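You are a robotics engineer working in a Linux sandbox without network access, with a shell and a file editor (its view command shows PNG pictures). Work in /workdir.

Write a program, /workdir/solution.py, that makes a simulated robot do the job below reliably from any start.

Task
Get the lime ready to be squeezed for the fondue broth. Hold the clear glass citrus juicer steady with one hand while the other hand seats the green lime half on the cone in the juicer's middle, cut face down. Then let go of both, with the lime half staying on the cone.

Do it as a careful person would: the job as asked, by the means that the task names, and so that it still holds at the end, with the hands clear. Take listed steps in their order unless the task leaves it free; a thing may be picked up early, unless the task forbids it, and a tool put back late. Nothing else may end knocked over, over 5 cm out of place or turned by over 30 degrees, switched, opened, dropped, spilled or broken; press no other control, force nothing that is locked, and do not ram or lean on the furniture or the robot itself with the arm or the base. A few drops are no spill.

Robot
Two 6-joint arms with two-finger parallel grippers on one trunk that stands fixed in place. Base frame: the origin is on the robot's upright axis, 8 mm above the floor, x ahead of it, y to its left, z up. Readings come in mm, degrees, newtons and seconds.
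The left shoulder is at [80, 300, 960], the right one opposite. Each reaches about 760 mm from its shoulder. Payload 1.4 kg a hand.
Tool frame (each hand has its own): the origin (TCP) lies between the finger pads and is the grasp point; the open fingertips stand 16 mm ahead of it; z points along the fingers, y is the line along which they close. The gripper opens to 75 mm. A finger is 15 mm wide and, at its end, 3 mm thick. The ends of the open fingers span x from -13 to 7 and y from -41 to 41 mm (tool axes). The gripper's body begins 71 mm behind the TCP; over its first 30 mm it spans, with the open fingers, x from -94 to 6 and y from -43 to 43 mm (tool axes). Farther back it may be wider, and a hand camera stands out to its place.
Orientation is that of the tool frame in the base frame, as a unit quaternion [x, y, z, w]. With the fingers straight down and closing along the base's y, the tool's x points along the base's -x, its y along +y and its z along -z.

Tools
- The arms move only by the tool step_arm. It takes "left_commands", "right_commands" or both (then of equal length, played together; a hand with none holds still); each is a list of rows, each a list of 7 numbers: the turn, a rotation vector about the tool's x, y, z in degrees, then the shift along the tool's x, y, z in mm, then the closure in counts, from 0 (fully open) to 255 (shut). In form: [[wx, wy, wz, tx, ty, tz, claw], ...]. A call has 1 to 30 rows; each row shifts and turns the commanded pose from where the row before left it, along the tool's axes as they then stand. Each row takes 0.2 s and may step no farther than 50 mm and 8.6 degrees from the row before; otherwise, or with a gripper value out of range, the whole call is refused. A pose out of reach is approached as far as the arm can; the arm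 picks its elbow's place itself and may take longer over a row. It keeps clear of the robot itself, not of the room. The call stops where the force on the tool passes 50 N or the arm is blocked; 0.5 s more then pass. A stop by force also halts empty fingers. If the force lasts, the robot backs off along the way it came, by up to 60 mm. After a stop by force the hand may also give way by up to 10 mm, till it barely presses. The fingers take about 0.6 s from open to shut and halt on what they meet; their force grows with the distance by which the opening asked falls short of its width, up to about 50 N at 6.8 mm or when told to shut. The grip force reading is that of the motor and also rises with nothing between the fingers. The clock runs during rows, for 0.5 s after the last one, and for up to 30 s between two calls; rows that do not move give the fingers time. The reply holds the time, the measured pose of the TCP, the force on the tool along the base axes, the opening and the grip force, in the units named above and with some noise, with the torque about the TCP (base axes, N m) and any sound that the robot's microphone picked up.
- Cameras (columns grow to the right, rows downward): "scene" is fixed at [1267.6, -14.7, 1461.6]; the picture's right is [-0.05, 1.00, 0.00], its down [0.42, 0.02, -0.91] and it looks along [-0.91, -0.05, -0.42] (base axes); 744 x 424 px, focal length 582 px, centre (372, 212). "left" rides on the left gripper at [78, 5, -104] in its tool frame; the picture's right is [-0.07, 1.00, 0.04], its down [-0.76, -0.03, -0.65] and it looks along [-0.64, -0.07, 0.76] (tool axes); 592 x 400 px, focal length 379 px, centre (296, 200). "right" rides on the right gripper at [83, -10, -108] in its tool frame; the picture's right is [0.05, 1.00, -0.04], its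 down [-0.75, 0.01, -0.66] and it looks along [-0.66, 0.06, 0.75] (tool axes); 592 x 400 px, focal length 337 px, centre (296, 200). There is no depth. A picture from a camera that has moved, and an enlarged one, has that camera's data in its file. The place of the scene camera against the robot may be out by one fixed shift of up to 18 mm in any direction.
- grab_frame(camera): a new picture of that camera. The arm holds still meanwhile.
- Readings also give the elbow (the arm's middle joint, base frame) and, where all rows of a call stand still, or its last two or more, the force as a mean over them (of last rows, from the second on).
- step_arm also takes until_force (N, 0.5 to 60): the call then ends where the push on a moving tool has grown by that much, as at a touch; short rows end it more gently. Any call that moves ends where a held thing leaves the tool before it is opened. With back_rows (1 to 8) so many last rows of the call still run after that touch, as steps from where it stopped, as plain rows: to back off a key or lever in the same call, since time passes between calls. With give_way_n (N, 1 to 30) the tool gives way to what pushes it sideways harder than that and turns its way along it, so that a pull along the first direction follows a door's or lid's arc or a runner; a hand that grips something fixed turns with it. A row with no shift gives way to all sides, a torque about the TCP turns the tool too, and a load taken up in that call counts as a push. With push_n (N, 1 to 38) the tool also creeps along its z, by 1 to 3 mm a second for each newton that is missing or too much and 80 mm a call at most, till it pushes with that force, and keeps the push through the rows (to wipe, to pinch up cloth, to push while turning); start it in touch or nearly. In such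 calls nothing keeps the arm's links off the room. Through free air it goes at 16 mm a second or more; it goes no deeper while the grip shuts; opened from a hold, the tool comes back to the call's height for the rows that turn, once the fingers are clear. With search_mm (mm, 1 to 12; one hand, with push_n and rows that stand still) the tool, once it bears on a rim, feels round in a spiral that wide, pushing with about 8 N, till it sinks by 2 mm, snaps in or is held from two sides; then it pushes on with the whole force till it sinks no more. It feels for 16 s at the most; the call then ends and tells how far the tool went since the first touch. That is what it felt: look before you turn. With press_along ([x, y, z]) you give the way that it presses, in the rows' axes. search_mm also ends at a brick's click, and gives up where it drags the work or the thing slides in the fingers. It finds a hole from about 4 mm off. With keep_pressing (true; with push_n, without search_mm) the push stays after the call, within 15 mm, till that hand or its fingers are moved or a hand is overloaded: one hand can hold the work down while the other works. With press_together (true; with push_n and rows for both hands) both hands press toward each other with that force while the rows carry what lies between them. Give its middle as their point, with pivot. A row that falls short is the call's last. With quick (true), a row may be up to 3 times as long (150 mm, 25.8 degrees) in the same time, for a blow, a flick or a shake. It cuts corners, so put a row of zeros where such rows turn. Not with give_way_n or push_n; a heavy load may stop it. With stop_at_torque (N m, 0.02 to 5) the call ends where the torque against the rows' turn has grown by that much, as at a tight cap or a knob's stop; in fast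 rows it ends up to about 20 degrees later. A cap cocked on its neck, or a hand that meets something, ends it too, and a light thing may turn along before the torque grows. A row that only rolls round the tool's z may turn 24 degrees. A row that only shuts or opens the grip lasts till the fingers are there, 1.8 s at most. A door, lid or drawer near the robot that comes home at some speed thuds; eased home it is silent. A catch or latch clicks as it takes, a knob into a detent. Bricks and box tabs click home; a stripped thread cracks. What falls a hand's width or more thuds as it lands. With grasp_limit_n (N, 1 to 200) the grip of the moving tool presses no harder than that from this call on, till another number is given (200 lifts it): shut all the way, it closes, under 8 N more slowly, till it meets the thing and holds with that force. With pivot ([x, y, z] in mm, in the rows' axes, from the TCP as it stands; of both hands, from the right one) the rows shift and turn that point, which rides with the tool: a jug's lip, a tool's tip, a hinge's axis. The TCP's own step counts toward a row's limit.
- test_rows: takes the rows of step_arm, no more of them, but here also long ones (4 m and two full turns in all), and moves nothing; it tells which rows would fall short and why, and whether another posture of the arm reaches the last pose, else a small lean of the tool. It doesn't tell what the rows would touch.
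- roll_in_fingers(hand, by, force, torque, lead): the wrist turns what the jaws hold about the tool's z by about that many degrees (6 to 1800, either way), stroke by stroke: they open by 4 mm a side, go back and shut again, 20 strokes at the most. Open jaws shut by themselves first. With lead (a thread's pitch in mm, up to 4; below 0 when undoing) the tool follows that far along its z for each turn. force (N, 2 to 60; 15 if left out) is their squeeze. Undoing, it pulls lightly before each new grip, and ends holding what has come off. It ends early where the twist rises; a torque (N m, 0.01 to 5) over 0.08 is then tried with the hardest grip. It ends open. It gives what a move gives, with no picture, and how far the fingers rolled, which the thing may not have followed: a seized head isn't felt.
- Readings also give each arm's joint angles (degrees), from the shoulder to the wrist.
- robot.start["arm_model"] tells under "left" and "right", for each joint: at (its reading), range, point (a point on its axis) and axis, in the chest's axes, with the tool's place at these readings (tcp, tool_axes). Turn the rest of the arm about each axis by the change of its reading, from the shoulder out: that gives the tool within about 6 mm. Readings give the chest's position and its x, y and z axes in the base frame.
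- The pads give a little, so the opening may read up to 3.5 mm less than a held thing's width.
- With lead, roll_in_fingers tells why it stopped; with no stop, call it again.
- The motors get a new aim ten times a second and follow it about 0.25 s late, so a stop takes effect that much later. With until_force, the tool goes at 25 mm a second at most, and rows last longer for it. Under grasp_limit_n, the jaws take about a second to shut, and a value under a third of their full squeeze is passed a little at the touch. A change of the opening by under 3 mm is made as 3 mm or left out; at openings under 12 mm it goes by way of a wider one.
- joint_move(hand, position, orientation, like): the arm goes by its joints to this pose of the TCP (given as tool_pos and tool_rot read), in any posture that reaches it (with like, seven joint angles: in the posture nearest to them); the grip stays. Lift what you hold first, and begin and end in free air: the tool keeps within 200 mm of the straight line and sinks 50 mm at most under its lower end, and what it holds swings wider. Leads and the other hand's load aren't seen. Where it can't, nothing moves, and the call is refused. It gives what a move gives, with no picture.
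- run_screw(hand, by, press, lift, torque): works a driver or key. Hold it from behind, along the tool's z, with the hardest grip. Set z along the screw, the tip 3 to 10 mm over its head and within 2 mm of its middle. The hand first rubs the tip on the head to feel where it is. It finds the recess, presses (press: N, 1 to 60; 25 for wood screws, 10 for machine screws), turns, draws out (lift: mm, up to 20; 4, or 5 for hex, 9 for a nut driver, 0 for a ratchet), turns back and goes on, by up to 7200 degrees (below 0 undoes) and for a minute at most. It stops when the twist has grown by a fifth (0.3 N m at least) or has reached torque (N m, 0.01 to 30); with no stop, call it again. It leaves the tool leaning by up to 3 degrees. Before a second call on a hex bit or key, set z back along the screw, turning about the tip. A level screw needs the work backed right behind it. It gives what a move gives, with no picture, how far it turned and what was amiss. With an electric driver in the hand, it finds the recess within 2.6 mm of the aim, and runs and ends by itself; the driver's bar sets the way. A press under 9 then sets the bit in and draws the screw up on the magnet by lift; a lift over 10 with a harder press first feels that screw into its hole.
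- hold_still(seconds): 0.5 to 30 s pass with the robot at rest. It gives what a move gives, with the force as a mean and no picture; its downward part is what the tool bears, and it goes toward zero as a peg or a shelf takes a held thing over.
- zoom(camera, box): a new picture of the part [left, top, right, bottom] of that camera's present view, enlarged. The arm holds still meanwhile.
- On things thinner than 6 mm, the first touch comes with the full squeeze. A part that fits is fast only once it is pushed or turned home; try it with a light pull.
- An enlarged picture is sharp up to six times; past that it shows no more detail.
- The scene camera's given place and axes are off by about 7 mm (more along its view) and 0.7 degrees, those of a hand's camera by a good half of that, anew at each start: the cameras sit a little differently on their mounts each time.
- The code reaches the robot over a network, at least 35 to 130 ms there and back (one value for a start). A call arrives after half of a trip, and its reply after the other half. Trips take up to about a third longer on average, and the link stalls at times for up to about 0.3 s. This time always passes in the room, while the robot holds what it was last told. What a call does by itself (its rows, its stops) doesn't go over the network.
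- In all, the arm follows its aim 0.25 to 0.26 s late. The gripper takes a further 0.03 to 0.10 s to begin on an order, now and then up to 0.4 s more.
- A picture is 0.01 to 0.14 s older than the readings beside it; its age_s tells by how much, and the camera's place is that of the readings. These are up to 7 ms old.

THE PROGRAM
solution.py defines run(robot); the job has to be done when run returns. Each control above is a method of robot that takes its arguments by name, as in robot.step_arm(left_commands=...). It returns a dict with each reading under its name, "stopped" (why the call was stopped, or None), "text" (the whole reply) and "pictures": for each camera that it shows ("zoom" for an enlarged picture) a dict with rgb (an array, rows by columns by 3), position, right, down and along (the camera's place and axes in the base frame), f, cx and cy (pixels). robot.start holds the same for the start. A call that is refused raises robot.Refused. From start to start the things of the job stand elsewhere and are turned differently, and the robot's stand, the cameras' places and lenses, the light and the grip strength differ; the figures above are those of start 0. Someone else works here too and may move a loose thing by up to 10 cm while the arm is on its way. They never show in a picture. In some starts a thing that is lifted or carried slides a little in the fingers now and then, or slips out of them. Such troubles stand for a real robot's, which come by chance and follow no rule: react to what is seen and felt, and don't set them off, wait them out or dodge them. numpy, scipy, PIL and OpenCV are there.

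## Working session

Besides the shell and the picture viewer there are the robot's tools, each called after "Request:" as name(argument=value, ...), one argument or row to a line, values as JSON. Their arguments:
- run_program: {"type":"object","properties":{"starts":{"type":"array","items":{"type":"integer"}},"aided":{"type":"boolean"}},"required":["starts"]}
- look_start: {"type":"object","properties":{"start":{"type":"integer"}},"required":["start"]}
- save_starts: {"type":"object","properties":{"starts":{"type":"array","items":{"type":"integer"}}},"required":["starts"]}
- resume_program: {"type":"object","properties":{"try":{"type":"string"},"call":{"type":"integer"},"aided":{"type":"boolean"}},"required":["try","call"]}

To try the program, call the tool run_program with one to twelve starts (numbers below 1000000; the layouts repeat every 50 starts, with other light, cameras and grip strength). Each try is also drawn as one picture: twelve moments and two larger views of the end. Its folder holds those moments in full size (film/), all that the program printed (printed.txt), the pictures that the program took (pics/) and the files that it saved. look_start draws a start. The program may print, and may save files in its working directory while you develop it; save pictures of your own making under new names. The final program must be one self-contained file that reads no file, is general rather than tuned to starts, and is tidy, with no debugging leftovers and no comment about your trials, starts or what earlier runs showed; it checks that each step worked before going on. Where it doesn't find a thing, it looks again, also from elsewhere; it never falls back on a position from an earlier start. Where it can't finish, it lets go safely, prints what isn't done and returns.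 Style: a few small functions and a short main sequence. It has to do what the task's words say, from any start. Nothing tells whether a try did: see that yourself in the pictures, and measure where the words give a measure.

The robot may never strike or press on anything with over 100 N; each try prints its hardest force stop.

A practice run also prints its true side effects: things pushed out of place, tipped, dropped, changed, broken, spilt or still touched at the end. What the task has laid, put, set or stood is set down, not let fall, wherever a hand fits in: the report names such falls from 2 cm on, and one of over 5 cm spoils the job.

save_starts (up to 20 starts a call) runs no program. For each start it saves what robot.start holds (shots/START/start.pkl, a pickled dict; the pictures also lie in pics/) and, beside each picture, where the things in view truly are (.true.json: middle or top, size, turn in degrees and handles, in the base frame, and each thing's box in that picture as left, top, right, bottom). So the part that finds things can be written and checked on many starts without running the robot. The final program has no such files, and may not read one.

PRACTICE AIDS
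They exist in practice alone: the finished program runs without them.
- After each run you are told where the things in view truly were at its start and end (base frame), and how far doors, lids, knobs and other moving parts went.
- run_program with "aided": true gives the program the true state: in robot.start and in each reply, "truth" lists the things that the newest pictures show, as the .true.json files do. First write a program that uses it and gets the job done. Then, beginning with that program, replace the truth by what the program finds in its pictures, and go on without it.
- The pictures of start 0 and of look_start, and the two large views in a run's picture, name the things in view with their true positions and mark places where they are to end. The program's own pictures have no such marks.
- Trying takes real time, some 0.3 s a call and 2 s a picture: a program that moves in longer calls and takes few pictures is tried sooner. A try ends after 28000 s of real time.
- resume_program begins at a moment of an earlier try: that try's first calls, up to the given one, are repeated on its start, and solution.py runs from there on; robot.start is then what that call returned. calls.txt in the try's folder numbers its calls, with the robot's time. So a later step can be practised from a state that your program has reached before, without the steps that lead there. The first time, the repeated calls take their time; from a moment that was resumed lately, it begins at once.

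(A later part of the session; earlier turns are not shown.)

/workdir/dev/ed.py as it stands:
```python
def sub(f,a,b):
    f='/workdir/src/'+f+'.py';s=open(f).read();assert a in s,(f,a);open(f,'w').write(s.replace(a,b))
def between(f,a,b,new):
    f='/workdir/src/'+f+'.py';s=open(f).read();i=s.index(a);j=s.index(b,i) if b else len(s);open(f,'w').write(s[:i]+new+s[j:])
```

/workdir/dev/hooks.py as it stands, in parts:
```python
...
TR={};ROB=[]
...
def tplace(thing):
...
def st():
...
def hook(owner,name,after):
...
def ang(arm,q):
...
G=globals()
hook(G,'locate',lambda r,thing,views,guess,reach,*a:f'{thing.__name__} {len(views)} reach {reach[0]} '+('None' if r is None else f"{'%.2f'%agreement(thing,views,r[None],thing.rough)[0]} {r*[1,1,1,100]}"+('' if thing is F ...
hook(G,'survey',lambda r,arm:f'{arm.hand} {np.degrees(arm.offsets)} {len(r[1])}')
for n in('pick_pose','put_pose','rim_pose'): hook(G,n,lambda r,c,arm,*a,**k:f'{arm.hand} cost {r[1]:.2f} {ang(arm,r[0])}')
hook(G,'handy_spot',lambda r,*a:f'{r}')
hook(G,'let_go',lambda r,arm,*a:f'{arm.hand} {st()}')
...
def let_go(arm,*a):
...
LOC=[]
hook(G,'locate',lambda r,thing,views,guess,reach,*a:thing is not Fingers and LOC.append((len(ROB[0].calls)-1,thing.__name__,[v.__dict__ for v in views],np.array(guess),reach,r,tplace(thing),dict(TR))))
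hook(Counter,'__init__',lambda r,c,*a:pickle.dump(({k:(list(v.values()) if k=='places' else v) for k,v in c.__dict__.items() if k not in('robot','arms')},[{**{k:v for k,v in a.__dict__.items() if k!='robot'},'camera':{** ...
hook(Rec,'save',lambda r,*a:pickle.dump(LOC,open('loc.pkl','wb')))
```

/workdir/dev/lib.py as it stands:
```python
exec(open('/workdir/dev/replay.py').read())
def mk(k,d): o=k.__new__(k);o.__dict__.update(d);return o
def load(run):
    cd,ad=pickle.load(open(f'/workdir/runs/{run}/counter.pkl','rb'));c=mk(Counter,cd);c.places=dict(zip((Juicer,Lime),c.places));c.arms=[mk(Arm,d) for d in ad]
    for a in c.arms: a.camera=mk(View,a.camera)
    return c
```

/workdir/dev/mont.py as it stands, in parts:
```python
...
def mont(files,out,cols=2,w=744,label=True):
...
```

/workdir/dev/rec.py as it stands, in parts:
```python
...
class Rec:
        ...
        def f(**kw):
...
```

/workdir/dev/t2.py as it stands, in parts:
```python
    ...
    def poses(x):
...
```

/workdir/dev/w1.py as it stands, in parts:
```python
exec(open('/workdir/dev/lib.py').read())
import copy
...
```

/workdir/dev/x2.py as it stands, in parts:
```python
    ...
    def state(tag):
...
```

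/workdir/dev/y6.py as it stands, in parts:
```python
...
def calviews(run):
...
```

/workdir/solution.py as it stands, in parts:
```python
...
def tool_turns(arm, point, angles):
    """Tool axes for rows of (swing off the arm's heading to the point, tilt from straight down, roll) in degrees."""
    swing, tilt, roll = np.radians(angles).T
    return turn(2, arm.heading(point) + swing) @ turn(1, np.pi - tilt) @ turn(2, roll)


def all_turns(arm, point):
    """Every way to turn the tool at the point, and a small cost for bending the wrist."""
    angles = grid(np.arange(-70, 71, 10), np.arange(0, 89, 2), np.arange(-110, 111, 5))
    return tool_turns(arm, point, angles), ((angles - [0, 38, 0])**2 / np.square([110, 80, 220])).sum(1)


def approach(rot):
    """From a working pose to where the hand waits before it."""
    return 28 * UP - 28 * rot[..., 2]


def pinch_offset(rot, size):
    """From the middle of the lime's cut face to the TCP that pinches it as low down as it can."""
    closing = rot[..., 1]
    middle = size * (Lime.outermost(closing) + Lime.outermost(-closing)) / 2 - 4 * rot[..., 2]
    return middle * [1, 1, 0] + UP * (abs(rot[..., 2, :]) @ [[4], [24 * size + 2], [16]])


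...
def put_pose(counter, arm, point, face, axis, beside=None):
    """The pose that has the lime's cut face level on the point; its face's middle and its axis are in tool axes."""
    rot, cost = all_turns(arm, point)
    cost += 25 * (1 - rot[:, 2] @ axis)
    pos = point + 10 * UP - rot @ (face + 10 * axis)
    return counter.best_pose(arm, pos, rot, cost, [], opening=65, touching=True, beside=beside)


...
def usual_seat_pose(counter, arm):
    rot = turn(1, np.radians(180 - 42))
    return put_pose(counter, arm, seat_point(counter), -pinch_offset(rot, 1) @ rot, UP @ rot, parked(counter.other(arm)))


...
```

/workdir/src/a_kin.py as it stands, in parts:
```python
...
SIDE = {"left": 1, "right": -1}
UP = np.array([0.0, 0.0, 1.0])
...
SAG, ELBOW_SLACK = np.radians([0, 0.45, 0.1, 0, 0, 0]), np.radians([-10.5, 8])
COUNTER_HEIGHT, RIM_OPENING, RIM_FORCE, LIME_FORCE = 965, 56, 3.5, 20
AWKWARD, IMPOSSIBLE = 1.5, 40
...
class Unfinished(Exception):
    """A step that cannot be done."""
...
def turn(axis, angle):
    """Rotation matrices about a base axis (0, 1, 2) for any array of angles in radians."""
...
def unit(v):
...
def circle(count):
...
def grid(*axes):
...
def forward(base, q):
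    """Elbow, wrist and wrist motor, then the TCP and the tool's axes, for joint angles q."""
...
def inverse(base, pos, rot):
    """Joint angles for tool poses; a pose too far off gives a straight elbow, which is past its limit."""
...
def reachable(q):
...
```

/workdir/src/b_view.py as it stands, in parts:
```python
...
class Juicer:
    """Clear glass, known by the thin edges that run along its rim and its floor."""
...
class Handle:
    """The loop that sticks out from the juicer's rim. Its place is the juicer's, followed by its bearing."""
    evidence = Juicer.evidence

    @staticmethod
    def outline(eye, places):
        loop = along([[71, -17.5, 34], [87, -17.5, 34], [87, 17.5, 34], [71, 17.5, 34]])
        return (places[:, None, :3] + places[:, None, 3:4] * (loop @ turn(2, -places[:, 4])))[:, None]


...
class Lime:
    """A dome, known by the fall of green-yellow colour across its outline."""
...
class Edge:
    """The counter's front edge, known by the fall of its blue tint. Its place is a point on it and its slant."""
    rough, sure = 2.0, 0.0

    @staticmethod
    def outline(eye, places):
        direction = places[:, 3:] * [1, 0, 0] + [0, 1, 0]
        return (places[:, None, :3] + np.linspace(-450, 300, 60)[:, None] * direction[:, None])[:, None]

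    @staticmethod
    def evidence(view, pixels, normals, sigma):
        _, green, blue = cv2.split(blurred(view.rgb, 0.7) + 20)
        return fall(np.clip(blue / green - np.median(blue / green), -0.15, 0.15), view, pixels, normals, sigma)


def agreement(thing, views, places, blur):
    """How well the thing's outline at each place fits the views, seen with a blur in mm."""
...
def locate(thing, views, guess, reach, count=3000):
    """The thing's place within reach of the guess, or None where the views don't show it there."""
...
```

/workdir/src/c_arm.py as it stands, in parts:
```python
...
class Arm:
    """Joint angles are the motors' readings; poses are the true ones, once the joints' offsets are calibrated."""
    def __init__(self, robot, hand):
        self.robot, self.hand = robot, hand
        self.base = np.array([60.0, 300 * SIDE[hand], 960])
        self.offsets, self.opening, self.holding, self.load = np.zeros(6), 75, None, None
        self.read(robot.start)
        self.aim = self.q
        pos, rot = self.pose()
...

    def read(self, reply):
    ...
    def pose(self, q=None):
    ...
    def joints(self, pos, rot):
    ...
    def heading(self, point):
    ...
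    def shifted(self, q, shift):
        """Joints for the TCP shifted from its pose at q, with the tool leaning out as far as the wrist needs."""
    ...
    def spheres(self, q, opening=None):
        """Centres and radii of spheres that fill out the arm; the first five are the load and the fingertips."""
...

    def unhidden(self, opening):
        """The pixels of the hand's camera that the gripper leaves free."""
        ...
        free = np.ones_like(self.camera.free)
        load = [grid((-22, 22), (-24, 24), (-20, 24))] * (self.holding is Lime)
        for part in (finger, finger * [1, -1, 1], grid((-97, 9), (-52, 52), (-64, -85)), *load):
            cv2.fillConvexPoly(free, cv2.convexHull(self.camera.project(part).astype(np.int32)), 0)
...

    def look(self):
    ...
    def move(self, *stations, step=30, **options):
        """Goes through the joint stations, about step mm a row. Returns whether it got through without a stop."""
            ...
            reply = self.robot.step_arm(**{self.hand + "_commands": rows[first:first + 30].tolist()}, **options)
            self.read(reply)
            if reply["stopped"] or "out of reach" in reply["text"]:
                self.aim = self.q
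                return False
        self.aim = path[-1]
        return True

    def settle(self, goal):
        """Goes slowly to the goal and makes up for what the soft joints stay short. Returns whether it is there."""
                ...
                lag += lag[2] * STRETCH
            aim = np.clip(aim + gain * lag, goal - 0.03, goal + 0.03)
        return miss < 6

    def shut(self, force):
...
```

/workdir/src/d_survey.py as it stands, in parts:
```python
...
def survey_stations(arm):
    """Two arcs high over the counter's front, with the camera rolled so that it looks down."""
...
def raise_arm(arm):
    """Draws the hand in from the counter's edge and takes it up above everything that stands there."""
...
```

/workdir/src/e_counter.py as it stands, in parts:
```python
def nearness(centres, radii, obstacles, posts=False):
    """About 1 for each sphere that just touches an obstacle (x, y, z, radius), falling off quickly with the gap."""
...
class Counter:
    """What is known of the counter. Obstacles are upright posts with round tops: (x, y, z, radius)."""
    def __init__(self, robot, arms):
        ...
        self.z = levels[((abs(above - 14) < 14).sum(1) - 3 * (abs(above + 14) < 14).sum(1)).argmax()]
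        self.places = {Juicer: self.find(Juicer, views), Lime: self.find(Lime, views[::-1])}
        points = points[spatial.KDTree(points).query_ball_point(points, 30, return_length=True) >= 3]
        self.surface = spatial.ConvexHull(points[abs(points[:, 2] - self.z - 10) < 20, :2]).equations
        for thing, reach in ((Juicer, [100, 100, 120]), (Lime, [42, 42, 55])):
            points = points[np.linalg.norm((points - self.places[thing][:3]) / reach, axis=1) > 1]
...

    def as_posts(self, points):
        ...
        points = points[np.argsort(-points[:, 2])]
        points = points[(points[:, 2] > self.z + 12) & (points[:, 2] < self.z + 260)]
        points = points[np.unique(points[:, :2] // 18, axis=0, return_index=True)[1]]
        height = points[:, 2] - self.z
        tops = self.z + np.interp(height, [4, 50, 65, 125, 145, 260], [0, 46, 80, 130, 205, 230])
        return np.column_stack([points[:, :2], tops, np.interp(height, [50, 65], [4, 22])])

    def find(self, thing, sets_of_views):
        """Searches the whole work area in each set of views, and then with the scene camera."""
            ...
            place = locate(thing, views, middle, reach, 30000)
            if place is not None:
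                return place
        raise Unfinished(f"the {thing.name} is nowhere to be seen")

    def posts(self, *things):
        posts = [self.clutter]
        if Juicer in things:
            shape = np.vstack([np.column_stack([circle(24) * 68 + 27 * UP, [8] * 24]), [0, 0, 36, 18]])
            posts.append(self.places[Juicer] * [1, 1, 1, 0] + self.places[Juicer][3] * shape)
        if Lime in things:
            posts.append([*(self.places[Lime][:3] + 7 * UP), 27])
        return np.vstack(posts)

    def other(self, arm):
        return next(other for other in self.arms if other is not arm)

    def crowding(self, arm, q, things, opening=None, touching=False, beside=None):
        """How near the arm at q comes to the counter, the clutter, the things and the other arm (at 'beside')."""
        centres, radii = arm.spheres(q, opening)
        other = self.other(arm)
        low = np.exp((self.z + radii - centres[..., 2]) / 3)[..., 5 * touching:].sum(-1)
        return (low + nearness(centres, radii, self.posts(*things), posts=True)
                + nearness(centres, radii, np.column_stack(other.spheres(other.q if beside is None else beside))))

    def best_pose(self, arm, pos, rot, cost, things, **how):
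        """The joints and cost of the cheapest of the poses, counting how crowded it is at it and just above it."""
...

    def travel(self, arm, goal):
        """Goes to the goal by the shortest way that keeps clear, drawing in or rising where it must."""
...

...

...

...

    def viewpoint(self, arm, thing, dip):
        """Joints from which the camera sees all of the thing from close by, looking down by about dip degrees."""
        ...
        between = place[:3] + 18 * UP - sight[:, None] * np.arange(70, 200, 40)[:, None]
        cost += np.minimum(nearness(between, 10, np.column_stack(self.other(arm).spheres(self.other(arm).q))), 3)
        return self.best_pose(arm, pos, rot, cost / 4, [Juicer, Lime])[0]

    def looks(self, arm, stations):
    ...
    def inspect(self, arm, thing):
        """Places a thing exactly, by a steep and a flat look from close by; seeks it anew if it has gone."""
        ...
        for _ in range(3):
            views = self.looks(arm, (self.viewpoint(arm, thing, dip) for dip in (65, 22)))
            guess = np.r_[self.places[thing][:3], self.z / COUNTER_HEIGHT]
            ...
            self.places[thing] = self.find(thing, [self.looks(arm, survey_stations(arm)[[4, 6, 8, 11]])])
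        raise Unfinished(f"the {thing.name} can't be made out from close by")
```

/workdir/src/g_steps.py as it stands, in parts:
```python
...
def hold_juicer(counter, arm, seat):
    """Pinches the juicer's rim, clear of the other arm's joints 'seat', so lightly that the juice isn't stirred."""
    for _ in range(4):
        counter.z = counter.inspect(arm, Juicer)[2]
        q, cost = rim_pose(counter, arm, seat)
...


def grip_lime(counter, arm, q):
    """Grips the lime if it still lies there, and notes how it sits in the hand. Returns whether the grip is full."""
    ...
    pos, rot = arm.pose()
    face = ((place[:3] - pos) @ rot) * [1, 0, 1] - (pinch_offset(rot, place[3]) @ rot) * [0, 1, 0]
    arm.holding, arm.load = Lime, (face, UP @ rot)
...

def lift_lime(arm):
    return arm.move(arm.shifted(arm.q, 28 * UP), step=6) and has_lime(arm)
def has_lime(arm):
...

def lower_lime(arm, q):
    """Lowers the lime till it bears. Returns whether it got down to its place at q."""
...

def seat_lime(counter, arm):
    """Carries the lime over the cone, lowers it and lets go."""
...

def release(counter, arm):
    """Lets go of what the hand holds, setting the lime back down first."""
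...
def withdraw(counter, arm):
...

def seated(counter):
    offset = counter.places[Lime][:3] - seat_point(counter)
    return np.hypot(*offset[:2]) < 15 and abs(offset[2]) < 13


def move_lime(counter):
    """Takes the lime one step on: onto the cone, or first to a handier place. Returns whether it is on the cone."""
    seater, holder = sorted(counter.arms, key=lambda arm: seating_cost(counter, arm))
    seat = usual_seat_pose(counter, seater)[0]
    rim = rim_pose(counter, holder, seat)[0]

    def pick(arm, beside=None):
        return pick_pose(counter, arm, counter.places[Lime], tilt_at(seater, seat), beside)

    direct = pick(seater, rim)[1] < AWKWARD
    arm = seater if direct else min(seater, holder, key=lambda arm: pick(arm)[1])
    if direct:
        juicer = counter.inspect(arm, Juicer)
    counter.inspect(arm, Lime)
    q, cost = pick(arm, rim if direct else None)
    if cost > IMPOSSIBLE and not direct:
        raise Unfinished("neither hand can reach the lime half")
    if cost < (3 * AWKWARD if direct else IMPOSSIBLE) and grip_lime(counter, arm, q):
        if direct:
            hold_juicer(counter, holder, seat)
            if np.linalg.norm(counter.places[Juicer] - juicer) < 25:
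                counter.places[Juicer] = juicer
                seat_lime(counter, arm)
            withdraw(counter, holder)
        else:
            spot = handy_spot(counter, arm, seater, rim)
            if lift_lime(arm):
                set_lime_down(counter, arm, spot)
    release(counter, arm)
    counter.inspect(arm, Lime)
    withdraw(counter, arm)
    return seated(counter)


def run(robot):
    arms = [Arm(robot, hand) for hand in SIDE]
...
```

View /tmp/m.png

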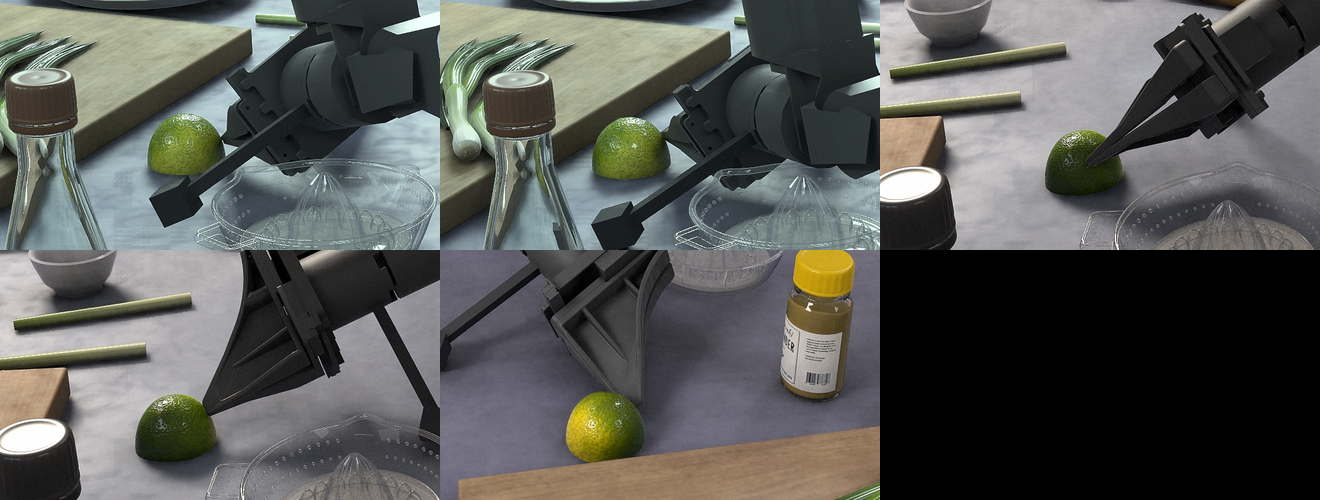

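```bash
cd /workdir && cp -r src old/src_022 && python - <<'E'
import sys;sys.path.insert(0,'/workdir/dev')
from ed import *
sub('a_kin','965, 56, 3.5, 20','965, 70, 3.5, 20')
sub('b_view','''    """The loop that sticks out from the juicer's rim. Its place is the juicer's, followed by its bearing."""
    evidence = Juicer.evidence
''','''    """The loop that sticks out from the juicer's rim. Its place is the juicer's, followed by its bearing."""
    bearings = np.radians(np.arange(0, 360, 1.5))
    evidence = Juicer.evidence
''')
sub('c_arm','''        self.offsets, self.opening, self.holding, self.load = np.zeros(6), 75, None, None
''','''        self.offsets, self.opening = np.zeros(6), 75
        self.other = self.holding = self.load = None
''')
sub('c_arm','''        load = [grid((-22, 22), (-24, 24), (-20, 24))] * (self.holding is Lime)
''','')
sub('c_arm',', *load):','):')
sub('c_arm','''            self.read(reply)
            if reply["stopped"] or''','''            self.read(reply)
            self.other.read(reply)
            if f"{self.other.hand} hand" in (reply["stopped"] or ""):
                self.other.aim = self.other.q
            if reply["stopped"] or''')
sub('c_arm','goal - 0.03, goal + 0.03','goal - 0.05, goal + 0.05')
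sub('c_arm','''    def unhidden(''','''    def obstacle(self, q=None, opening=None):
        """The spheres (x, y, z, radius) that the other arm keeps out of; the links get a wider berth than the hand."""
        centres, radii = self.spheres(self.q if q is None else q, opening)
        return np.column_stack([centres, radii + np.interp(radii, [15, 36], [0, 25])])

    def unhidden(''')
between('e_counter','''        self.places = {Juicer: self.find''','''        for thing, reach in''','''        self.places, self.handle = {}, 0 * Handle.bearings
        self.find(Juicer, views)
        self.find(Lime, views[::-1])
        for some in views[::-1]:
            self.sight(Juicer, some)
        self.edge = locate(Edge, sum(views, [])[::2], np.r_[self.places[Juicer][:3] - [170, 0, 25], 0],
                           np.array([110, 0, 0, 0.4]))
        points = points[spatial.KDTree(points).query_ball_point(points, 30, return_length=True) >= 3]
''')
sub('e_counter','''            if place is not None:
                return place
        raise Unfinished(f"the {thing.name} is nowhere to be seen")
''','''            if place is not None:
                self.places[thing] = place
                self.handle *= thing is not Juicer
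                return
        raise Unfinished(f"the {thing.name} is nowhere to be seen")

    def sight(self, thing, views):
        """Corrects a thing's place by views of it. Returns whether they show it about where it was."""
        guess = np.r_[self.places[thing][:3], self.z / COUNTER_HEIGHT]
        place = locate(thing, views, guess, np.array([40, 30, 18, 0.012]), 20000)
        if place is None:
            return False
        self.places[thing] = place
        if thing is Juicer:
            self.z = place[2]
            self.handle += agreement(Handle, views, grid(*place, Handle.bearings), 1)
        return True

    def depth(self, points):
        """How far the points lie behind the counter's front edge."""
        return (points[..., :2] - self.edge[:2]) @ unit([1, -self.edge[3]])

    def handle_side(self):
        return turn(2, Handle.bearings[self.handle.argmax()])[:, 0]
''')
sub('e_counter','''            shape = np.vstack([np.column_stack([circle(24) * 68 + 27 * UP, [8] * 24]), [0, 0, 36, 18]])
''','''            rim = np.column_stack([circle(24) * 68 + 27 * UP, [8] * 24])
            shape = np.vstack([rim, [0, 0, 36, 18], [*(76 * self.handle_side() + 20 * UP), 18]])
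''')
between('e_counter','''    def other(self''','''    def travel(''','''    def crowding(self, arm, q, things, opening=None, touching=False):
        """How near the arm at q comes to the counter, the clutter, the things and the other arm."""
        centres, radii = arm.spheres(q, opening)
        floor = self.z + np.clip(self.depth(centres) + 8, -30, 0)
        low = np.exp((floor + radii - centres[..., 2]) / 3)[..., 5 * touching:].sum(-1)
        return (low + nearness(centres, radii, self.posts(*things), posts=True)
                + nearness(centres, radii, arm.other.obstacle()))

    def pose_costs(self, arm, pos, rot, things, shifts=(), **how):
        """How crowded it is at the poses, on the way down to them and where they are shifted to."""
        cost = self.crowding(arm, arm.joints(pos + approach(rot), rot), things, **how)
        for shift in (0, *shifts):
            q = arm.joints(pos + shift, rot)
            cost = cost + np.where(reachable(q), self.crowding(arm, q, things, **how), np.inf)
        return cost

    def best_pose(self, arm, pos, rot, cost, things, **how):
        """The joints and cost of the cheapest of the poses."""
        q = arm.joints(pos, rot)
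        few = np.argsort(np.where(reachable(q), cost, np.inf))[:2500]
        cost = cost[few] + self.pose_costs(arm, pos[few], rot[few], things, **how)
        return q[few[cost.argmin()]], cost.min()

''')
sub('e_counter','np.column_stack(self.other(arm).spheres(self.other(arm).q))','arm.other.obstacle()')
between('e_counter','''            views = self.looks(arm, (self.viewpoint''','''        raise Unfinished(f"the {thing.name} can't''','''            if self.sight(thing, self.looks(arm, (self.viewpoint(arm, thing, dip) for dip in (65, 22)))):
                return self.places[thing]
            self.find(thing, [self.looks(arm, survey_stations(arm)[[4, 6, 8, 11]])])
''')
sub('b_view','rough, sure = 2.0, 0.0','rough, sure = 2.0, -np.inf')
E
cat > src/f_poses.py <<'E'


# Choosing poses


def tool_turns(arm, point, angles):
    """Tool axes for rows of (swing off the arm's heading to the point, tilt from straight down, roll) in degrees."""
    swing, tilt, roll = np.radians(angles).T
    return turn(2, arm.heading(point) + swing) @ turn(1, np.pi - tilt) @ turn(2, roll)


def all_turns(arm, point, rolls=range(-110, 111, 5)):
    """Every way to turn the tool at the point, and a small cost for bending the wrist."""
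    angles = grid(np.arange(-70, 71, 10), np.arange(0, 89, 2), rolls)
    return tool_turns(arm, point, angles), ((angles - [0, 38, 0])**2 / np.square([110, 80, 220])).sum(1)


def tilt_of(rot):
    return np.arccos(np.clip(-rot[..., 2, 2], -1, 1))


def approach(rot):
    """From a working pose to where the hand waits before it."""
    return 28 * UP - 28 * rot[..., 2]


def pinch_offset(rot, size):
    """From the middle of the lime's cut face to the TCP that pinches it as low down as it can."""
    return UP * (abs(rot[..., 2, :]) @ [[4], [26], [16]]) - rot[..., 2] * [4, 4, 0]


def pick_pose(counter, arm, place, tilt):
    """The pose that pinches the lime level, with the tool tilted about as it will be over the cone."""
    rot, cost = all_turns(arm, place, [0])
    cost += 2 * (tilt_of(rot) - tilt)**2
    return counter.best_pose(arm, place[:3] + pinch_offset(rot, place[3]), rot, cost, [Juicer], opening=70, touching=True)


def slide_pose(counter, arm, spot):
    """The pose that lays the back of the shut fingers on top of the lime, with room to slide it to the spot."""
    place = counter.places[Lime]
    rot, cost = all_turns(arm, place, [-110, -100, -90, -80, -70, 70, 80, 90, 100, 110])
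    cost += 3 * (tilt_of(rot) - 1.2)**2 + 2 * abs(rot[:, 2, 0]) - 0.3
    pos = np.broadcast_to(place[:3] + place[3] * Lime.radii * UP, rot.shape[:2])
    shifts = np.linspace(0, spot - place[:3], 5)[1:]
    return counter.best_pose(arm, pos, rot, cost, [Juicer], shifts=shifts, opening=0, touching=True)


def put_pose(counter, arm, point, face, axis):
    """The pose that has the lime's cut face level on the point; its face's middle and its axis are in tool axes."""
    rot, cost = all_turns(arm, point)
    cost += 25 * (1 - rot[:, 2] @ axis)
    pos = point + 10 * UP - rot @ (face + 10 * axis)
    return counter.best_pose(arm, pos, rot, cost, [], opening=65, touching=True)


def rim_pose(counter, arm, seat):
    """The pose that pinches the juicer's flared wall most squarely, clear of its handle and the other arm's 'seat'."""
    place = counter.places[Juicer]
    rot, cost = all_turns(arm, place)
    skews = np.radians([-16, -8, 0, 8, 16, 164, 172, 180, 188, 196])
    outward = unit((rot[:, :, 1] * [1, 1, 0] + 1e-9) @ turn(2, skews))
    flare = np.arcsin(-rot[:, 2, 1]) * np.sign(np.cos(skews))[:, None]
    cost = cost + 12 * np.sin(skews)[:, None]**2 + 30 * (flare - Juicer.flare)**2
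    cost += np.interp(outward @ counter.handle_side(), [0.7, 0.85], [0, 1.2])
    pos = place[:3] + place[3] * (Juicer.rim_radius * outward + 21 * UP)
    pos += UP * (abs(rot[:, 2]) @ [[4], [6], [16]]) - rot[:, :, 2] * [4, 4, 0]
    pos, rot, cost = pos[cost < 5], rot[np.nonzero(cost < 5)[1]], cost[cost < 5]
    cost += nearness(*arm.spheres(arm.joints(pos, rot), 14), arm.other.obstacle(seat, 66))
    return counter.best_pose(arm, pos, rot, cost, [Lime], opening=RIM_OPENING - 10, touching=True)


def seat_point(counter):
    place = counter.places[Juicer]
    return place[:3] + place[3] * Juicer.seat_height * UP


def usual_seat_pose(counter, arm):
    rot = turn(1, np.radians(180 - 42))
    return put_pose(counter, arm, seat_point(counter), -pinch_offset(rot, 1) @ rot, UP @ rot)


def seating_cost(counter, arm):
    seat, seating = usual_seat_pose(counter, arm)
    picking = pick_pose(counter, arm, counter.places[Lime], tilt_of(arm.pose(seat)[1]))[1]
    return seating + rim_pose(counter, arm.other, seat)[1] + min(picking, 1) + 0.5 * reaches_across(counter, arm)


def reaches_across(counter, arm):
    """Whether the arm, at the lime, is in the other arm's way to the juicer."""
    return (counter.places[Lime] - counter.places[Juicer])[1] * SIDE[arm.hand] < 100


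def best_slide(counter, seater, tilt, arms):
    """The cheapest way to slide the lime straight to a spot where the seater can pick it up: cost, arm, pose, spot."""
    lime = counter.places[Lime]
    shifts = grid(np.arange(-210, 51, 20), np.arange(-210, 211, 20), 0)
    spots, ways = lime[:3] + shifts, lime[:3] + np.linspace(14 * unit(shifts), shifts, 8, axis=1)
    cost = nearness(ways, 32, counter.posts(Juicer), posts=True) + np.exp((45 - counter.depth(spots)) / 5)
    cost += np.linalg.norm(shifts, axis=1) / 250 + np.maximum(np.linalg.norm(spots - seater.base, axis=1) - 610, 0) / 50
    few = np.argsort(cost)[:60]
    cost = cost[few] + [min(pick_pose(counter, seater, np.r_[spot, lime[3]], tilt)[1], 3 * AWKWARD) for spot in spots[few]]
    slides = []
    for i in np.argsort(cost)[:10]:
        for arm in arms:
            q, sliding = slide_pose(counter, arm, spots[few[i]])
            slides.append((cost[i] + sliding / 2, arm, q, spots[few[i]]))
    return min(slides, key=lambda slide: slide[0])
E
sed -i 's/pinch_offset(rot, size)/pinch_offset(rot)/; s/pinch_offset(rot, place\[3\])/pinch_offset(rot)/; s/pinch_offset(rot, 1)/pinch_offset(rot)/' src/f_poses.py
python - <<'E'
import sys;sys.path.insert(0,'/workdir/dev')
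from ed import *
sub('g_steps','counter.z = counter.inspect(arm, Juicer)[2]','counter.inspect(arm, Juicer)')
between('g_steps','def grip_lime','def lift_lime','''def reach_for_lime(counter, arm, q):
    """Takes the hand to just before its pose q at the lime. Returns whether the lime still lies there."""
    return (counter.travel(arm, arm.shifted(q, approach(arm.pose(q)[1])))
            and locate(Lime, [arm.look()], counter.places[Lime], np.array([12, 12, 6, 0])) is not None)


def slide_lime(counter, arm, q, spot):
    """Presses lightly on top of the lime and draws it over the counter."""
    arm.opening = 0
    if reach_for_lime(counter, arm, q):
        if arm.settle(arm.shifted(q, 14 * UP)):
            shifts = np.linspace(0, spot - counter.places[Lime][:3], 10) - 20 * UP
            arm.move(*[arm.shifted(q, shift) for shift in (shifts[0], *shifts)], step=5)
            counter.places[Lime][:3] = spot
        arm.move(arm.shifted(arm.q, 45 * UP), step=8)


def grip_lime(counter, arm, q):
    """Grips the lime and notes how it sits in the hand. Returns whether the grip is full."""
    place, arm.opening = counter.places[Lime], 75
    if not reach_for_lime(counter, arm, q):
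        return False
    arm.settle(arm.shifted(q, 8 * UP))
    arm.move(arm.shifted(arm.aim, -12 * UP), step=4)
    arm.shut(LIME_FORCE)
    pos, rot = arm.pose()
    arm.holding, arm.load = Lime, (((place[:3] - pos) @ rot) * [1, 0, 1], UP @ rot)
    return 0.83 < arm.width / (2 * place[3] * Lime.radii[0]) < 1.1


''')
sub('g_steps','''def lower_lime(''','''def make_way(counter, arm, seat):
    """Carries the lime to the arm's own side of the juicer. Returns whether it got there."""
    shifts = grid([0, -50], SIDE[arm.hand] * np.array([0, 70, 130]), [50, 110, 190])
    stations = np.array([arm.shifted(seat, shift) for shift in shifts])
    cost = counter.crowding(arm, stations, [Juicer]) + abs(shifts) @ [1, -2, 1] / 300
    return lift_lime(arm) and counter.travel(arm, stations[cost.argmin()]) and has_lime(arm)


def lower_lime(''')
between('g_steps','def seat_lime','def release','''def seat_lime(counter, arm, seat, juicer):
    """Has the other hand hold the juicer, seen by this arm at 'juicer', and puts the gripped lime on its cone."""
    across = reaches_across(counter, arm)
    if across and not make_way(counter, arm, seat):
        return
    hold_juicer(counter, arm.other, seat)
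    if np.linalg.norm(counter.places[Juicer] - juicer) < 25 and (across or lift_lime(arm)):
        counter.places[Juicer] = juicer
        q = put_pose(counter, arm, seat_point(counter), *arm.load)[0]
        if counter.travel(arm, arm.shifted(q, 46 * UP)) and has_lime(arm) and lower_lime(arm, q):
            counter.places[Lime][:3] = seat_point(counter)
            let_go(arm)
    withdraw(counter, arm.other)


''')
between('g_steps','def seated',None,'''def seated(counter):
    """Whether the lime is on the cone rather than on the counter."""
    offset = counter.places[Lime][:3] - seat_point(counter)
    if np.hypot(*offset[:2]) < 15 and abs(offset[2]) < 13:
        return True
    if np.hypot(*offset[:2]) < Juicer.rim_radius:
        raise Unfinished("it lies beside the cone, in the juicer's dish")
    return False


def move_lime(counter):
    """Takes the lime one step on: onto the cone, or first to a handier spot. Returns whether it is on the cone."""
    seater = min(counter.arms, key=lambda arm: seating_cost(counter, arm))
    seat = usual_seat_pose(counter, seater)[0]
    tilt = tilt_of(seater.pose(seat)[1])
    picking = pick_pose(counter, seater, counter.places[Lime], tilt)[1]
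    sliding, arm = best_slide(counter, seater, tilt, counter.arms)[:2] if picking > AWKWARD else (np.inf, seater)
    if min(picking, sliding) > IMPOSSIBLE:
        raise Unfinished("neither hand can reach it")
    if sliding < picking:
        counter.inspect(arm, Lime)
        cost, *slide = best_slide(counter, seater, tilt, [arm])
        if cost < sliding + 3 * AWKWARD:
            slide_lime(counter, *slide)
    else:
        arm, juicer = seater, counter.inspect(seater, Juicer)
        q, cost = pick_pose(counter, arm, counter.inspect(arm, Lime), tilt)
        if cost < picking + 3 * AWKWARD and grip_lime(counter, arm, q):
            seat_lime(counter, arm, seat, juicer)
        release(counter, arm)
    counter.inspect(arm, Lime)
    withdraw(counter, arm)
    return seated(counter)


def run(robot):
    left, right = arms = [Arm(robot, hand) for hand in SIDE]
    left.other, right.other, counter = right, left, None
    try:
        for arm in arms:
            raise_arm(arm)
        counter = Counter(robot, arms)
        if not any(move_lime(counter) for _ in range(8)):
            raise Unfinished("it couldn't be got there")
        print("The lime half sits on the cone.")
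    except (Unfinished, robot.Refused) as trouble:
        print("Not done: the lime half isn't seated on the cone:", trouble)
    for arm in sorted(arms, key=has_lime) if counter else ():
        withdraw(counter, arm)
''')
E
python - <<'E'
import re
s=open('/workdir/dev/hooks.py').read()
s=s.replace("hook(G,'handy_spot',lambda r,*a:f'{r}')","hook(G,'best_slide',lambda r,c,*a:f'{r[1].hand} cost {r[0]:.2f} {c.places[Lime][:2]} -> {r[3][:2]} {ang(r[1],r[2])}')\nhook(G,'slide_lime',lambda r,c,arm,q,spot:f'err {tplace(Lime)[:3]-spot} {st()}')\nhook(G,'seating_cost',lambda r,c,arm:f'{arm.hand} {r:.2f}')\nhook(Counter,'sight',lambda r,c,thing,v:r and thing is Juicer and TR and 'handle err %.0f'%((np.degrees(Handle.bearings[c.handle.argmax()])-TR.get('glass citrus juicer',{}).get('yaw',0)+90)%360-180))")
s=s.replace("hook(G,n,lambda r,c,arm,*a,**k:f'","hook(G,n,lambda r,c,arm,*a,**k:not any(f.name=='best_slide' for f in traceback.extract_stack()) and f'")
s=s.replace("thing is Fingers else","thing in(Fingers,Edge) else").replace("thing is not Fingers and","thing in(Juicer,Lime) and").replace("if k!='robot'}","if k not in('robot','other')}")
open('/workdir/dev/hooks.py','w').write(s)
s=open('/workdir/dev/lib.py').read().replace("    return c","    c.arms[0].other,c.arms[1].other=c.arms[::-1]\n    return c");open('/workdir/dev/lib.py','w').write(s)
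s=open('/workdir/dev/mkres.py').read().replace("    return c\n","    c.arms[0].other,c.arms[1].other=c.arms[::-1]\n    return c\n");open('/workdir/dev/mkres.py','w').write(s)
E
cat dev/dry.py dev/sum.py dev/w1.py
```

```text
"""dry run of solution.py (dev build): recorded survey, then a kinematic fake robot with perfect sight"""
import os,sys,pickle,runpy
os.makedirs('/tmp/dry',exist_ok=True);os.chdir('/tmp/dry')
exec(open('/workdir/dev/replay.py').read())
src=open('/workdir/solution.py').read();G={'__name__':'<run_path>'}
i=src.find('\nimport pickle\n');i=len(src) if i<0 else i
exec(compile(src[:i],'solution.py','exec'),G)
class Fake(Replay):
    class Refused(Exception): pass
    state=None
    def step_arm(s,**kw):
        if s.n<24: s.state=dict(super().step_arm(**kw));return s.state
        h='left' if 'left_commands' in kw else 'right';rows=np.array(kw[h+'_commands']);assert len(rows)<=30 and np.linalg.norm(rows[:,:3],axis=1).max()<8.6 and np.linalg.norm(rows[:,3:6],axis=1).max()<50
        p0=p=np.array(s.state[h+'_tool_pos']);R=Rotation.from_quat(s.state[h+'_tool_rot'])
        for r in rows: p=p+R.apply(r[3:6]);R=R*Rotation.from_rotvec(r[:3],degrees=True)
        w=(255-r[6])/3.4;w0=s.state[h+'_grip_width']
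        if w==0:
            w=w0 if w0 in(47,6) else 47 if np.linalg.norm(p0-s.L[:3])<50 else 6 if np.linalg.norm(p0-s.J[:3])<100 and p0[2]<s.J[2]+60 else 0
            if w==47: s.L[:3]+=p-p0
        elif w0==47: s.L[:3]=s.J[:3]+30*UP if np.linalg.norm((s.L-s.J)[:2])<40 else [*s.L[:2],s.z0]
        s.state={**s.state,h+'_tool_pos':p,h+'_tool_rot':R.as_quat(),h+'_grip_width':w};return s.state
    def grab_frame(s,camera):
        if s.n<24: return super().grab_frame(camera)
        s.n+=1;return s.start
    def zoom(s,**k): return {}
R=Fake(sys.argv[1] if sys.argv[1:] else '009_start1');real=G['locate']
def fake(thing,views,guess,reach,*a):
    if R.n<=24: return real(thing,views,guess,reach,*a)
    p=(R.J if thing is G['Juicer'] else R.L).copy();return p if (abs(p-guess)[:3]<reach[:3]+3).all() else None
G['locate']=fake;exec(compile(src[i:],'hooks','exec'),G);t=time.process_time();G['run'](R);print('cpu',time.process_time()-t)
"""short digest of runs: sum.py 018 [starts]"""
import sys,glob,re
for d in sorted(glob.glob(f'/workdir/runs/{sys.argv[1]}_*')):
    if sys.argv[2:] and d.split('start')[1] not in sys.argv[2:]: continue
    o=[];pose=''
    for l in open(d+'/log.txt'):
        w=l.split();f=lambda k:','.join('%.0f'%float(x) for x in re.search(k+r' \[(.*?)\]',l)[1].split()[:3])
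        if len(w)<2: continue
        if w[0]=='!!' or 'Error' in l: o.append(l.strip()[:70])
        elif w[1]=='locate' and (w[2]!='Fingers' or 'None' in l):
            if 'None' not in l and max(abs(int(x)) for x in f('err').split(','))<(7 if w[3]=='2' else 13): continue
            o.append(f'{w[2][0]}{w[3]}'+(f'@{w[0]} None' if 'None' in l else f'({w[6][1:]}) {f("err")}'))
        elif w[1].endswith('_pose'): pose=f'{w[2][0]} c{w[4]} t{w[6]} s{w[8]}';pp=pose if w[1]=='put_pose' else pp
        elif w[1]=='shut': o.append(f'\n  SHUT@{w[0]} {pose} w{w[4]} '+(f'tcp-L {f("tcp-L")} at {f("L-J")}' if max(abs(int(x)) for x in f('tcp-L').split(','))<60 else f'Jt{w[-1]}'))
        elif w[1]=='handy_spot': o.append(l.strip())
        elif w[1]=='settle':
            if max(abs(int(x)) for x in f('err').split(','))>3: o.append(f'settle@{w[0]} {f("err")}')
            if max(abs(int(x)) for x in f('L-J').split(',')[:2])<40: o.append('over '+f('L-J')+' t'+w[w.index('tiltL')+1])
        elif w[1]=='before': o.append(f'OPEN@{w[0]} '+(pp+' '+f('L-J') if float(w[5])>38 else 'w'+w[5]+' F'+w[6])+f' Jt{w[-1]}')
    print('==',d.split('/')[-1],'; '.join(o).replace('-0','0'))
exec(open('/workdir/dev/lib.py').read())
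import copy
def getviews(run):
    r=Replay(run);out=[]
    for h in SIDE:
        a=Arm(r,h);a.opening=0;views=[];joints=[]
        for s in survey_stations(a):
            a.move(s);views.append(a.look());joints.append(a.q)
        calibrate_camera(a,[copy.copy(v) for v in views]);a.robot=None
        out.append((a,views,np.array(joints)))
    return out,r.J,r.L
if __name__=='__main__':
    import os
    for d in sorted(sum([glob.glob(f'runs/{p}_*') for p in sys.argv[1:]],[])):
        run=d.split('/')[-1]
        if not os.path.exists(f'dev/S/{run}.pkl'): pickle.dump(getviews(run),open(f'dev/S/{run}.pkl','wb'))
```

```bash
cd /workdir && cat > dev/dry2.py <<'E'
"""planning dry run on cached surveys: dry2.py [seed] runs...  (kinematic robot, perfect sight; seed>0 moves the lime first)"""
exec(open('/workdir/dev/y6.py').read().split("if __name")[0])
class Fake:
    class Refused(Exception): pass
    def step_arm(s,**kw):
        h='left' if 'left_commands' in kw else 'right';rows=np.array(kw[h+'_commands']);a=s.arms[h=='right'];assert len(rows)<=30 and np.linalg.norm(rows[:,:3],axis=1).max()<8.6 and np.linalg.norm(rows[:,3:6],axis=1).max()<50
        p=np.array(s.state[h+'_tool_pos']);R=Rotation.from_quat(s.state[h+'_tool_rot']);Q=[a.q]
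        for r in rows: p=p+R.apply(r[3:6]);R=R*Rotation.from_rotvec(r[:3],degrees=True);Q.append(inverse(a.base,p,R.as_matrix()))
        Q=np.array(Q);P=a.pose(Q)[0];w=(255-r[6])/3.4;w0=s.state[h+'_grip_width'];rot=a.pose(Q[-1])[1];d=f'{h[0]} t{np.degrees(tilt_of(rot)):.0f}'
        if w==0:
            w=w0 if w0 in(47,6,0) else 47 if np.linalg.norm(P[0]-s.L[:3])<30 else 6 if np.linalg.norm(P[0]-s.J[:3])<90 and P[0,2]<s.J[2]+50 else 0
            if w==47: s.L[:3]+=P[-1]-P[0]
            if w!=w0 and w: s.ev.append(f'PICK {d}' if w==47 else f'RIM {d} s{np.degrees(np.arcsin(rot[2,1])):.0f} h{np.degrees(np.arccos(unit((P[0]-s.J[:3])[:2])@s.c.handle_side()[:2])):.0f}')
            on=P[:,2]<s.L[2]+25
            if w==0 and on.sum()>3 and np.hypot(*(P[on][0]-s.L[:3])[:2])<12: s.L[:2]+=(P[on][-1]-P[on][0])[:2];s.ev.append(f'SLIDE {d} {(P[on][-1]-P[on][0])[:2].round()}') if np.ptp(P[:,:2],axis=0).max()>5 else 0
        elif w0==47: s.L[:3]=s.J[:3]+30*UP if np.linalg.norm((s.L-s.J)[:2])<15 else [*s.L[:2],s.J[2]];s.ev.append(f'PUT {d} s{np.degrees(np.arcsin(rot[2,1])):.0f}')
        c,r=a.spheres(Q,w)
        def gap(O,post):
            v=c[:,:,None]-O[:,:3]
            if post: v[...,2]=np.maximum(v[...,2],0)
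            return np.linalg.norm(v,axis=-1)-r[:,None]-O[:,3]
        for k,g in dict(clutter=gap(s.c.clutter,1).min(),arm=gap(a.other.obstacle(),0).min(),juicer=gap(s.c.posts(Juicer)[len(s.c.clutter):],1)[:,5:].min(),top=np.where(s.c.depth(c)>-15,c[...,2]-r-s.J[2],99)[:,5:].min()).items():
            if g<(1 if k=='top' else 2): s.ev.append(f'!{k}{g:.0f}')
        s.state={**s.state,h+'_tool_pos':p,h+'_tool_rot':R.as_quat(),h+'_grip_width':w};return s.state
    def grab_frame(s,camera): return PIC
PIC=pickle.load(open('shots/0/start.pkl','rb'));real=locate;seed=int(sys.argv[1])
runs=sys.argv[2:] or sorted({f[10:-4]:f[6:-4] for f in sorted(glob.glob('dev/S/*.pkl'))}.values())
for run in runs:
    A,P,J,L=calviews(run);R=Fake();R.J,R.L,R.ev,R.state=J.copy(),L.copy(),[],dict(stopped=None,text='');R.arms=[a[0] for a in A]
    for a,o in zip(R.arms,R.arms[::-1]):
        a.robot,a.other,a.aim=R,o,survey_stations(a)[-1];p,r=forward(a.base,a.aim)[3:];R.state.update({a.hand+'_tool_pos':p,a.hand+'_tool_rot':Rotation.from_matrix(r).as_quat(),a.hand+'_grip_width':0});a.read(R.state)
    survey=lambda a:(A[a.hand=='right'][1],P[int(a.hand=='right')::2]);locate=real;c=R.c=Counter(R,R.arms)
    g=np.random.default_rng(seed+int(J[0]))
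    for _ in range(999*(seed>0)):
        n=L[:3]+turn(2,g.uniform(0,7))[:,0]*g.uniform(60,110)
        if c.depth(n)>45 and nearness(n[None],35,c.posts(Juicer),True)<.5: R.L[:3]=n;break
    L0=R.L[:2].copy()
    def locate(thing,views,guess,reach,*a): p=(R.J if thing is Juicer else R.L).copy();return p if (abs(p-guess)[:3]<reach[:3]+3).all() else None
    t=time.process_time()
    try: ok=any(R.ev.append('|') or move_lime(c) for _ in range(8))
    except Unfinished as e: ok=e
    print(run[9:],J[:2].round(),L0.round(),*[e for e,f in zip(R.ev,['']+R.ev) if e!=f or e=='|'],ok,'%.0fs'%(time.process_time()-t),flush=True)
E
export OMP_NUM_THREADS=1 OPENBLAS_NUM_THREADS=1; (python dev/dry2.py 0 022_start{6,8,9,19,22} > /tmp/a.txt 2>&1 & python dev/dry2.py 0 022_start{23,26,27} 009_start{14,33} > /tmp/b.txt 2>&1; wait); cat /tmp/a.txt /tmp/b.txt
```

```text
6 [538. 272.] [ 589. -146.] | SLIDE l t60 [ 24. 103.] !clutter-1 SLIDE l t60 [ 25. 107.] | PICK l t43 RIM r t64 s27 h179 PUT l t44 s-0 True 24s
8 [607. 153.] [ 646. -183.] | SLIDE r t58 [10. 10.] | SLIDE r t58 [ 10. -10.] | SLIDE r t58 [-10.  10.] | SLIDE r t58 [ 10. -10.] | SLIDE r t58 [-10.  10.] | SLIDE r t58 [ 10. -10.] | SLIDE r t58 [-10.  10.] | SLIDE r t58 [ 10. -10.] False 102s
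9 [655. 104.] [594. -95.] | PICK l t55 RIM r t60 s21 h81 PUT l t55 s1 True 8s
19 [729.  83.] [719. -99.] | SLIDE r t64 [-70. -50.] | PICK r t56 RIM l t56 s-21 h103 !arm-1 !juicer-6 !juicer-14 !juicer-24 !top-10 PUT r t87 s-60 !juicer-24 !top-16 !juicer-24 !top-16 True 18s
22 [586. 222.] [679.  10.] | SLIDE r t64 [-74.  54.] SLIDE r t64 [-77.  56.] | PICK l t42 RIM r t64 s27 h117 PUT l t44 s0 True 20s
23 [586. 130.] [574. -96.] | PICK l t51 !clutter2 RIM r t60 s21 h149 PUT l t52 s-0 True 8s
26 [661.  70.] [ 673. -143.] | PICK r t52 RIM l t56 s-16 h42 !top-1 PUT r t59 s-4 !top-1 True 8s
27 [551. 126.] [747.  29.] | SLIDE r t74 [-77. -53.] !top-11 SLIDE r t74 [-54. -38.] !top-11 | PICK r t48 RIM l t56 s-21 h94 PUT r t52 s-0 True 23s
14 [627. 119.] [789. -48.] | | SLIDE r t78 [-84. -12.] !juicer-21 !top-18 SLIDE r t78 [-126.  -18.] !top-18 !top-3 | PICK l t46 RIM r t58 s25 h9 PUT l t47 s1 True 34s
33 [755. 132.] [ 666. -166.] | SLIDE r t64 [-70. -30.] | SLIDE r t64 [-9. 73.] SLIDE r t64 [-2. 17.] | SLIDE r t64 [-10.  10.] | !clutter0 PICK l t60 the juicer can't be held 44s
```

```bash
cd /workdir && cat > dev/z11.py <<'E'
s=open('/workdir/dev/dry2.py').read().split("    t=time.process_time()")[0]
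exec('ims=[]\n'+s+'''
    im=cv2.resize(top(A[0][1]+A[1][1],J[2]),None,fx=1.5,fy=1.5);f=lambda p:tuple(int(1.5*x) for x in px(p))
    for p in c.posts(Juicer): cv2.circle(im,f(p),int(p[3]*.6),(255,0,0) if p[2]-c.z>100 else (255,255,0) if p[2]-c.z>40 else (0,255,0),1)
    for x in range(400,720,20):
        for y in range(-200,200,20):
            if c.depth(np.array([x,y]))>40 and pick_pose(c,c.arms[0],np.r_[x,y,L[2:]],.75)[1]<1.5: cv2.circle(im,f((x,y)),2,(255,255,255),-1)
    ims.append(im);print(run,[(a.hand,usual_seat_pose(c,a)[1].round(1),rim_pose(c,a.other,usual_seat_pose(c,a)[0])[1].round(1)) for a in c.arms])
mont(ims,'/tmp/m.png',2,660)
''')
E
python dev/z11.py 0 022_start8 022_start19 009_start33 009_start14
```

```text
022_start8 [('left', np.float64(0.0), np.float64(1.2)), ('right', np.float64(5.1), np.float64(0.1))]
022_start19 [('left', np.float64(3.7), np.float64(141.0)), ('right', np.float64(28.8), np.float64(0.3))]
009_start33 [('left', np.float64(5.8), np.float64(inf)), ('right', np.float64(inf), np.float64(1.6))]
009_start14 [('left', np.float64(0.0), np.float64(2.3)), ('right', np.float64(2.4), np.float64(0.5))]
```

View /tmp/m.png

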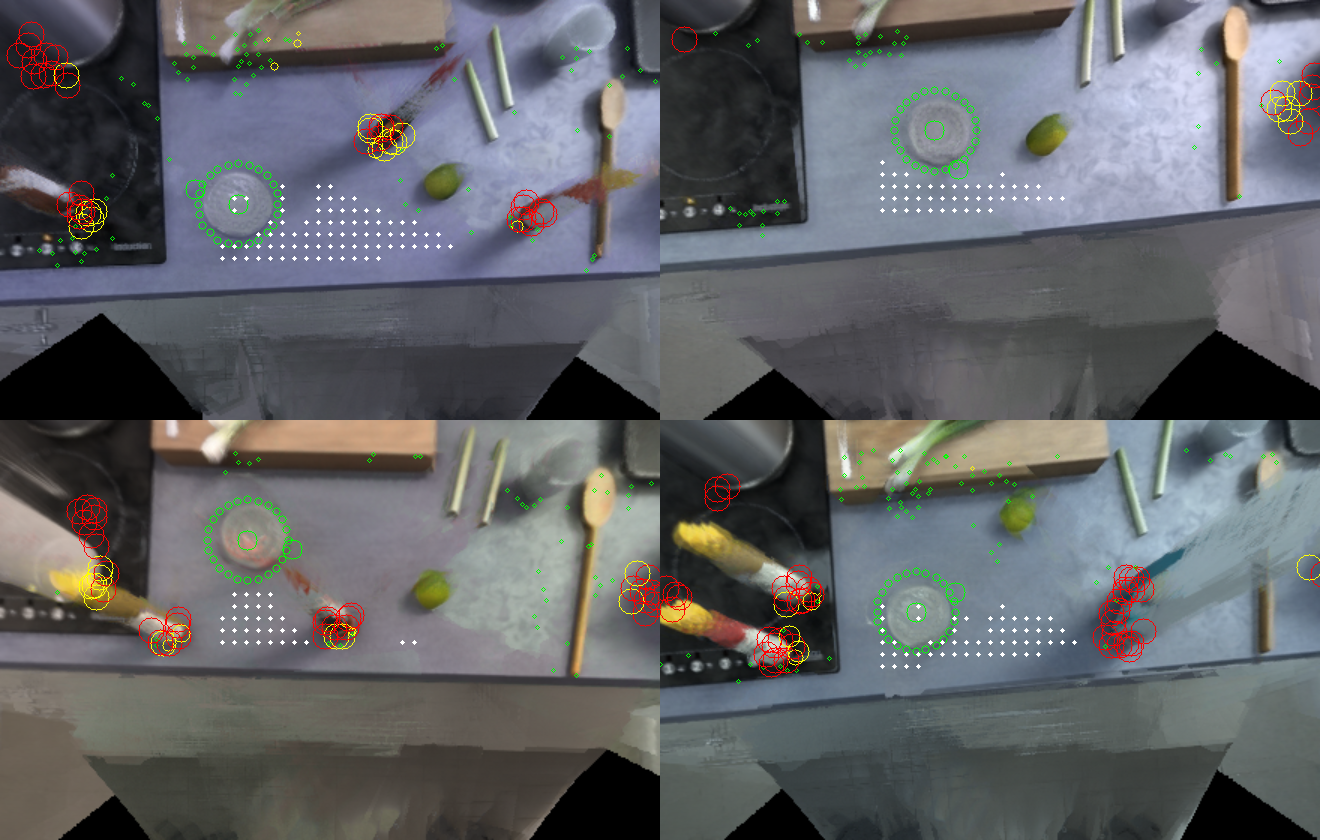

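```bash
cd /workdir && python - <<'E'
import sys;sys.path.insert(0,'/workdir/dev')
from ed import *
sub('e_counter','''        points = points[(points[:, 2] > self.z + 12) & (points[:, 2] < self.z + 260)]
''','''        height = points[:, 2] - self.z
        around = np.median(height[spatial.KDTree(points[:, :2]).query(points[:, :2], 7)[1]], axis=1)
        points = points[(height > np.where(around > 12, 12, 45)) & (height < 260)]
''')
sub('f_poses','''    cost += np.interp(outward @ counter.handle_side(), [0.7, 0.85], [0, 1.2])
    pos = place[:3] + place[3] * (Juicer.rim_radius * outward + 21 * UP)
''','''    by_handle = outward @ counter.handle_side()
    cost += np.interp(by_handle, [0.7, 0.85, 0.96, 1], [0, 1.5, 1.5, 1])
    radius = Juicer.rim_radius + np.interp(by_handle, [0.9, 0.97], [0, 9])
    pos = place[:3] + place[3] * (radius[..., None] * outward + 21 * UP)
''')
sub('f_poses','cost[i] + sliding / 2','cost[i] + sliding')
sub('f_poses','''    cost += 3 * (tilt_of(rot) - 1.2)**2 + 2 * abs(rot[:, 2, 0]) - 0.3
    pos = np.broadcast_to(place[:3] + place[3] * Lime.radii * UP, rot.shape[:2])
''','''    cost = cost / 2 + (tilt_of(rot) - 1.2)**2 + abs(rot[:, 2, 0])
    pos = np.broadcast_to(place[:3] + place[3] * Lime.radii * UP, rot.shape[:2])
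''')
sub('g_steps','''    seater = min(counter.arms, key=lambda arm: seating_cost(counter, arm))
''','''    costs = {arm: seating_cost(counter, arm) for arm in counter.arms}
    seater = min(costs, key=costs.get)
    if costs[seater] > IMPOSSIBLE:
        raise Unfinished("the two hands can't both reach the juicer")
''')
E
export OMP_NUM_THREADS=1 OPENBLAS_NUM_THREADS=1; (python dev/dry2.py 0 > /tmp/a.txt 2>&1 & python dev/dry2.py 1 > /tmp/b.txt 2>&1; wait); cat /tmp/a.txt /tmp/b.txt | cut -c1-260
```

```text
Still running in the background as job /tmp/bash_jobs.1000/cb792fe30f4f (pid 8145).
```

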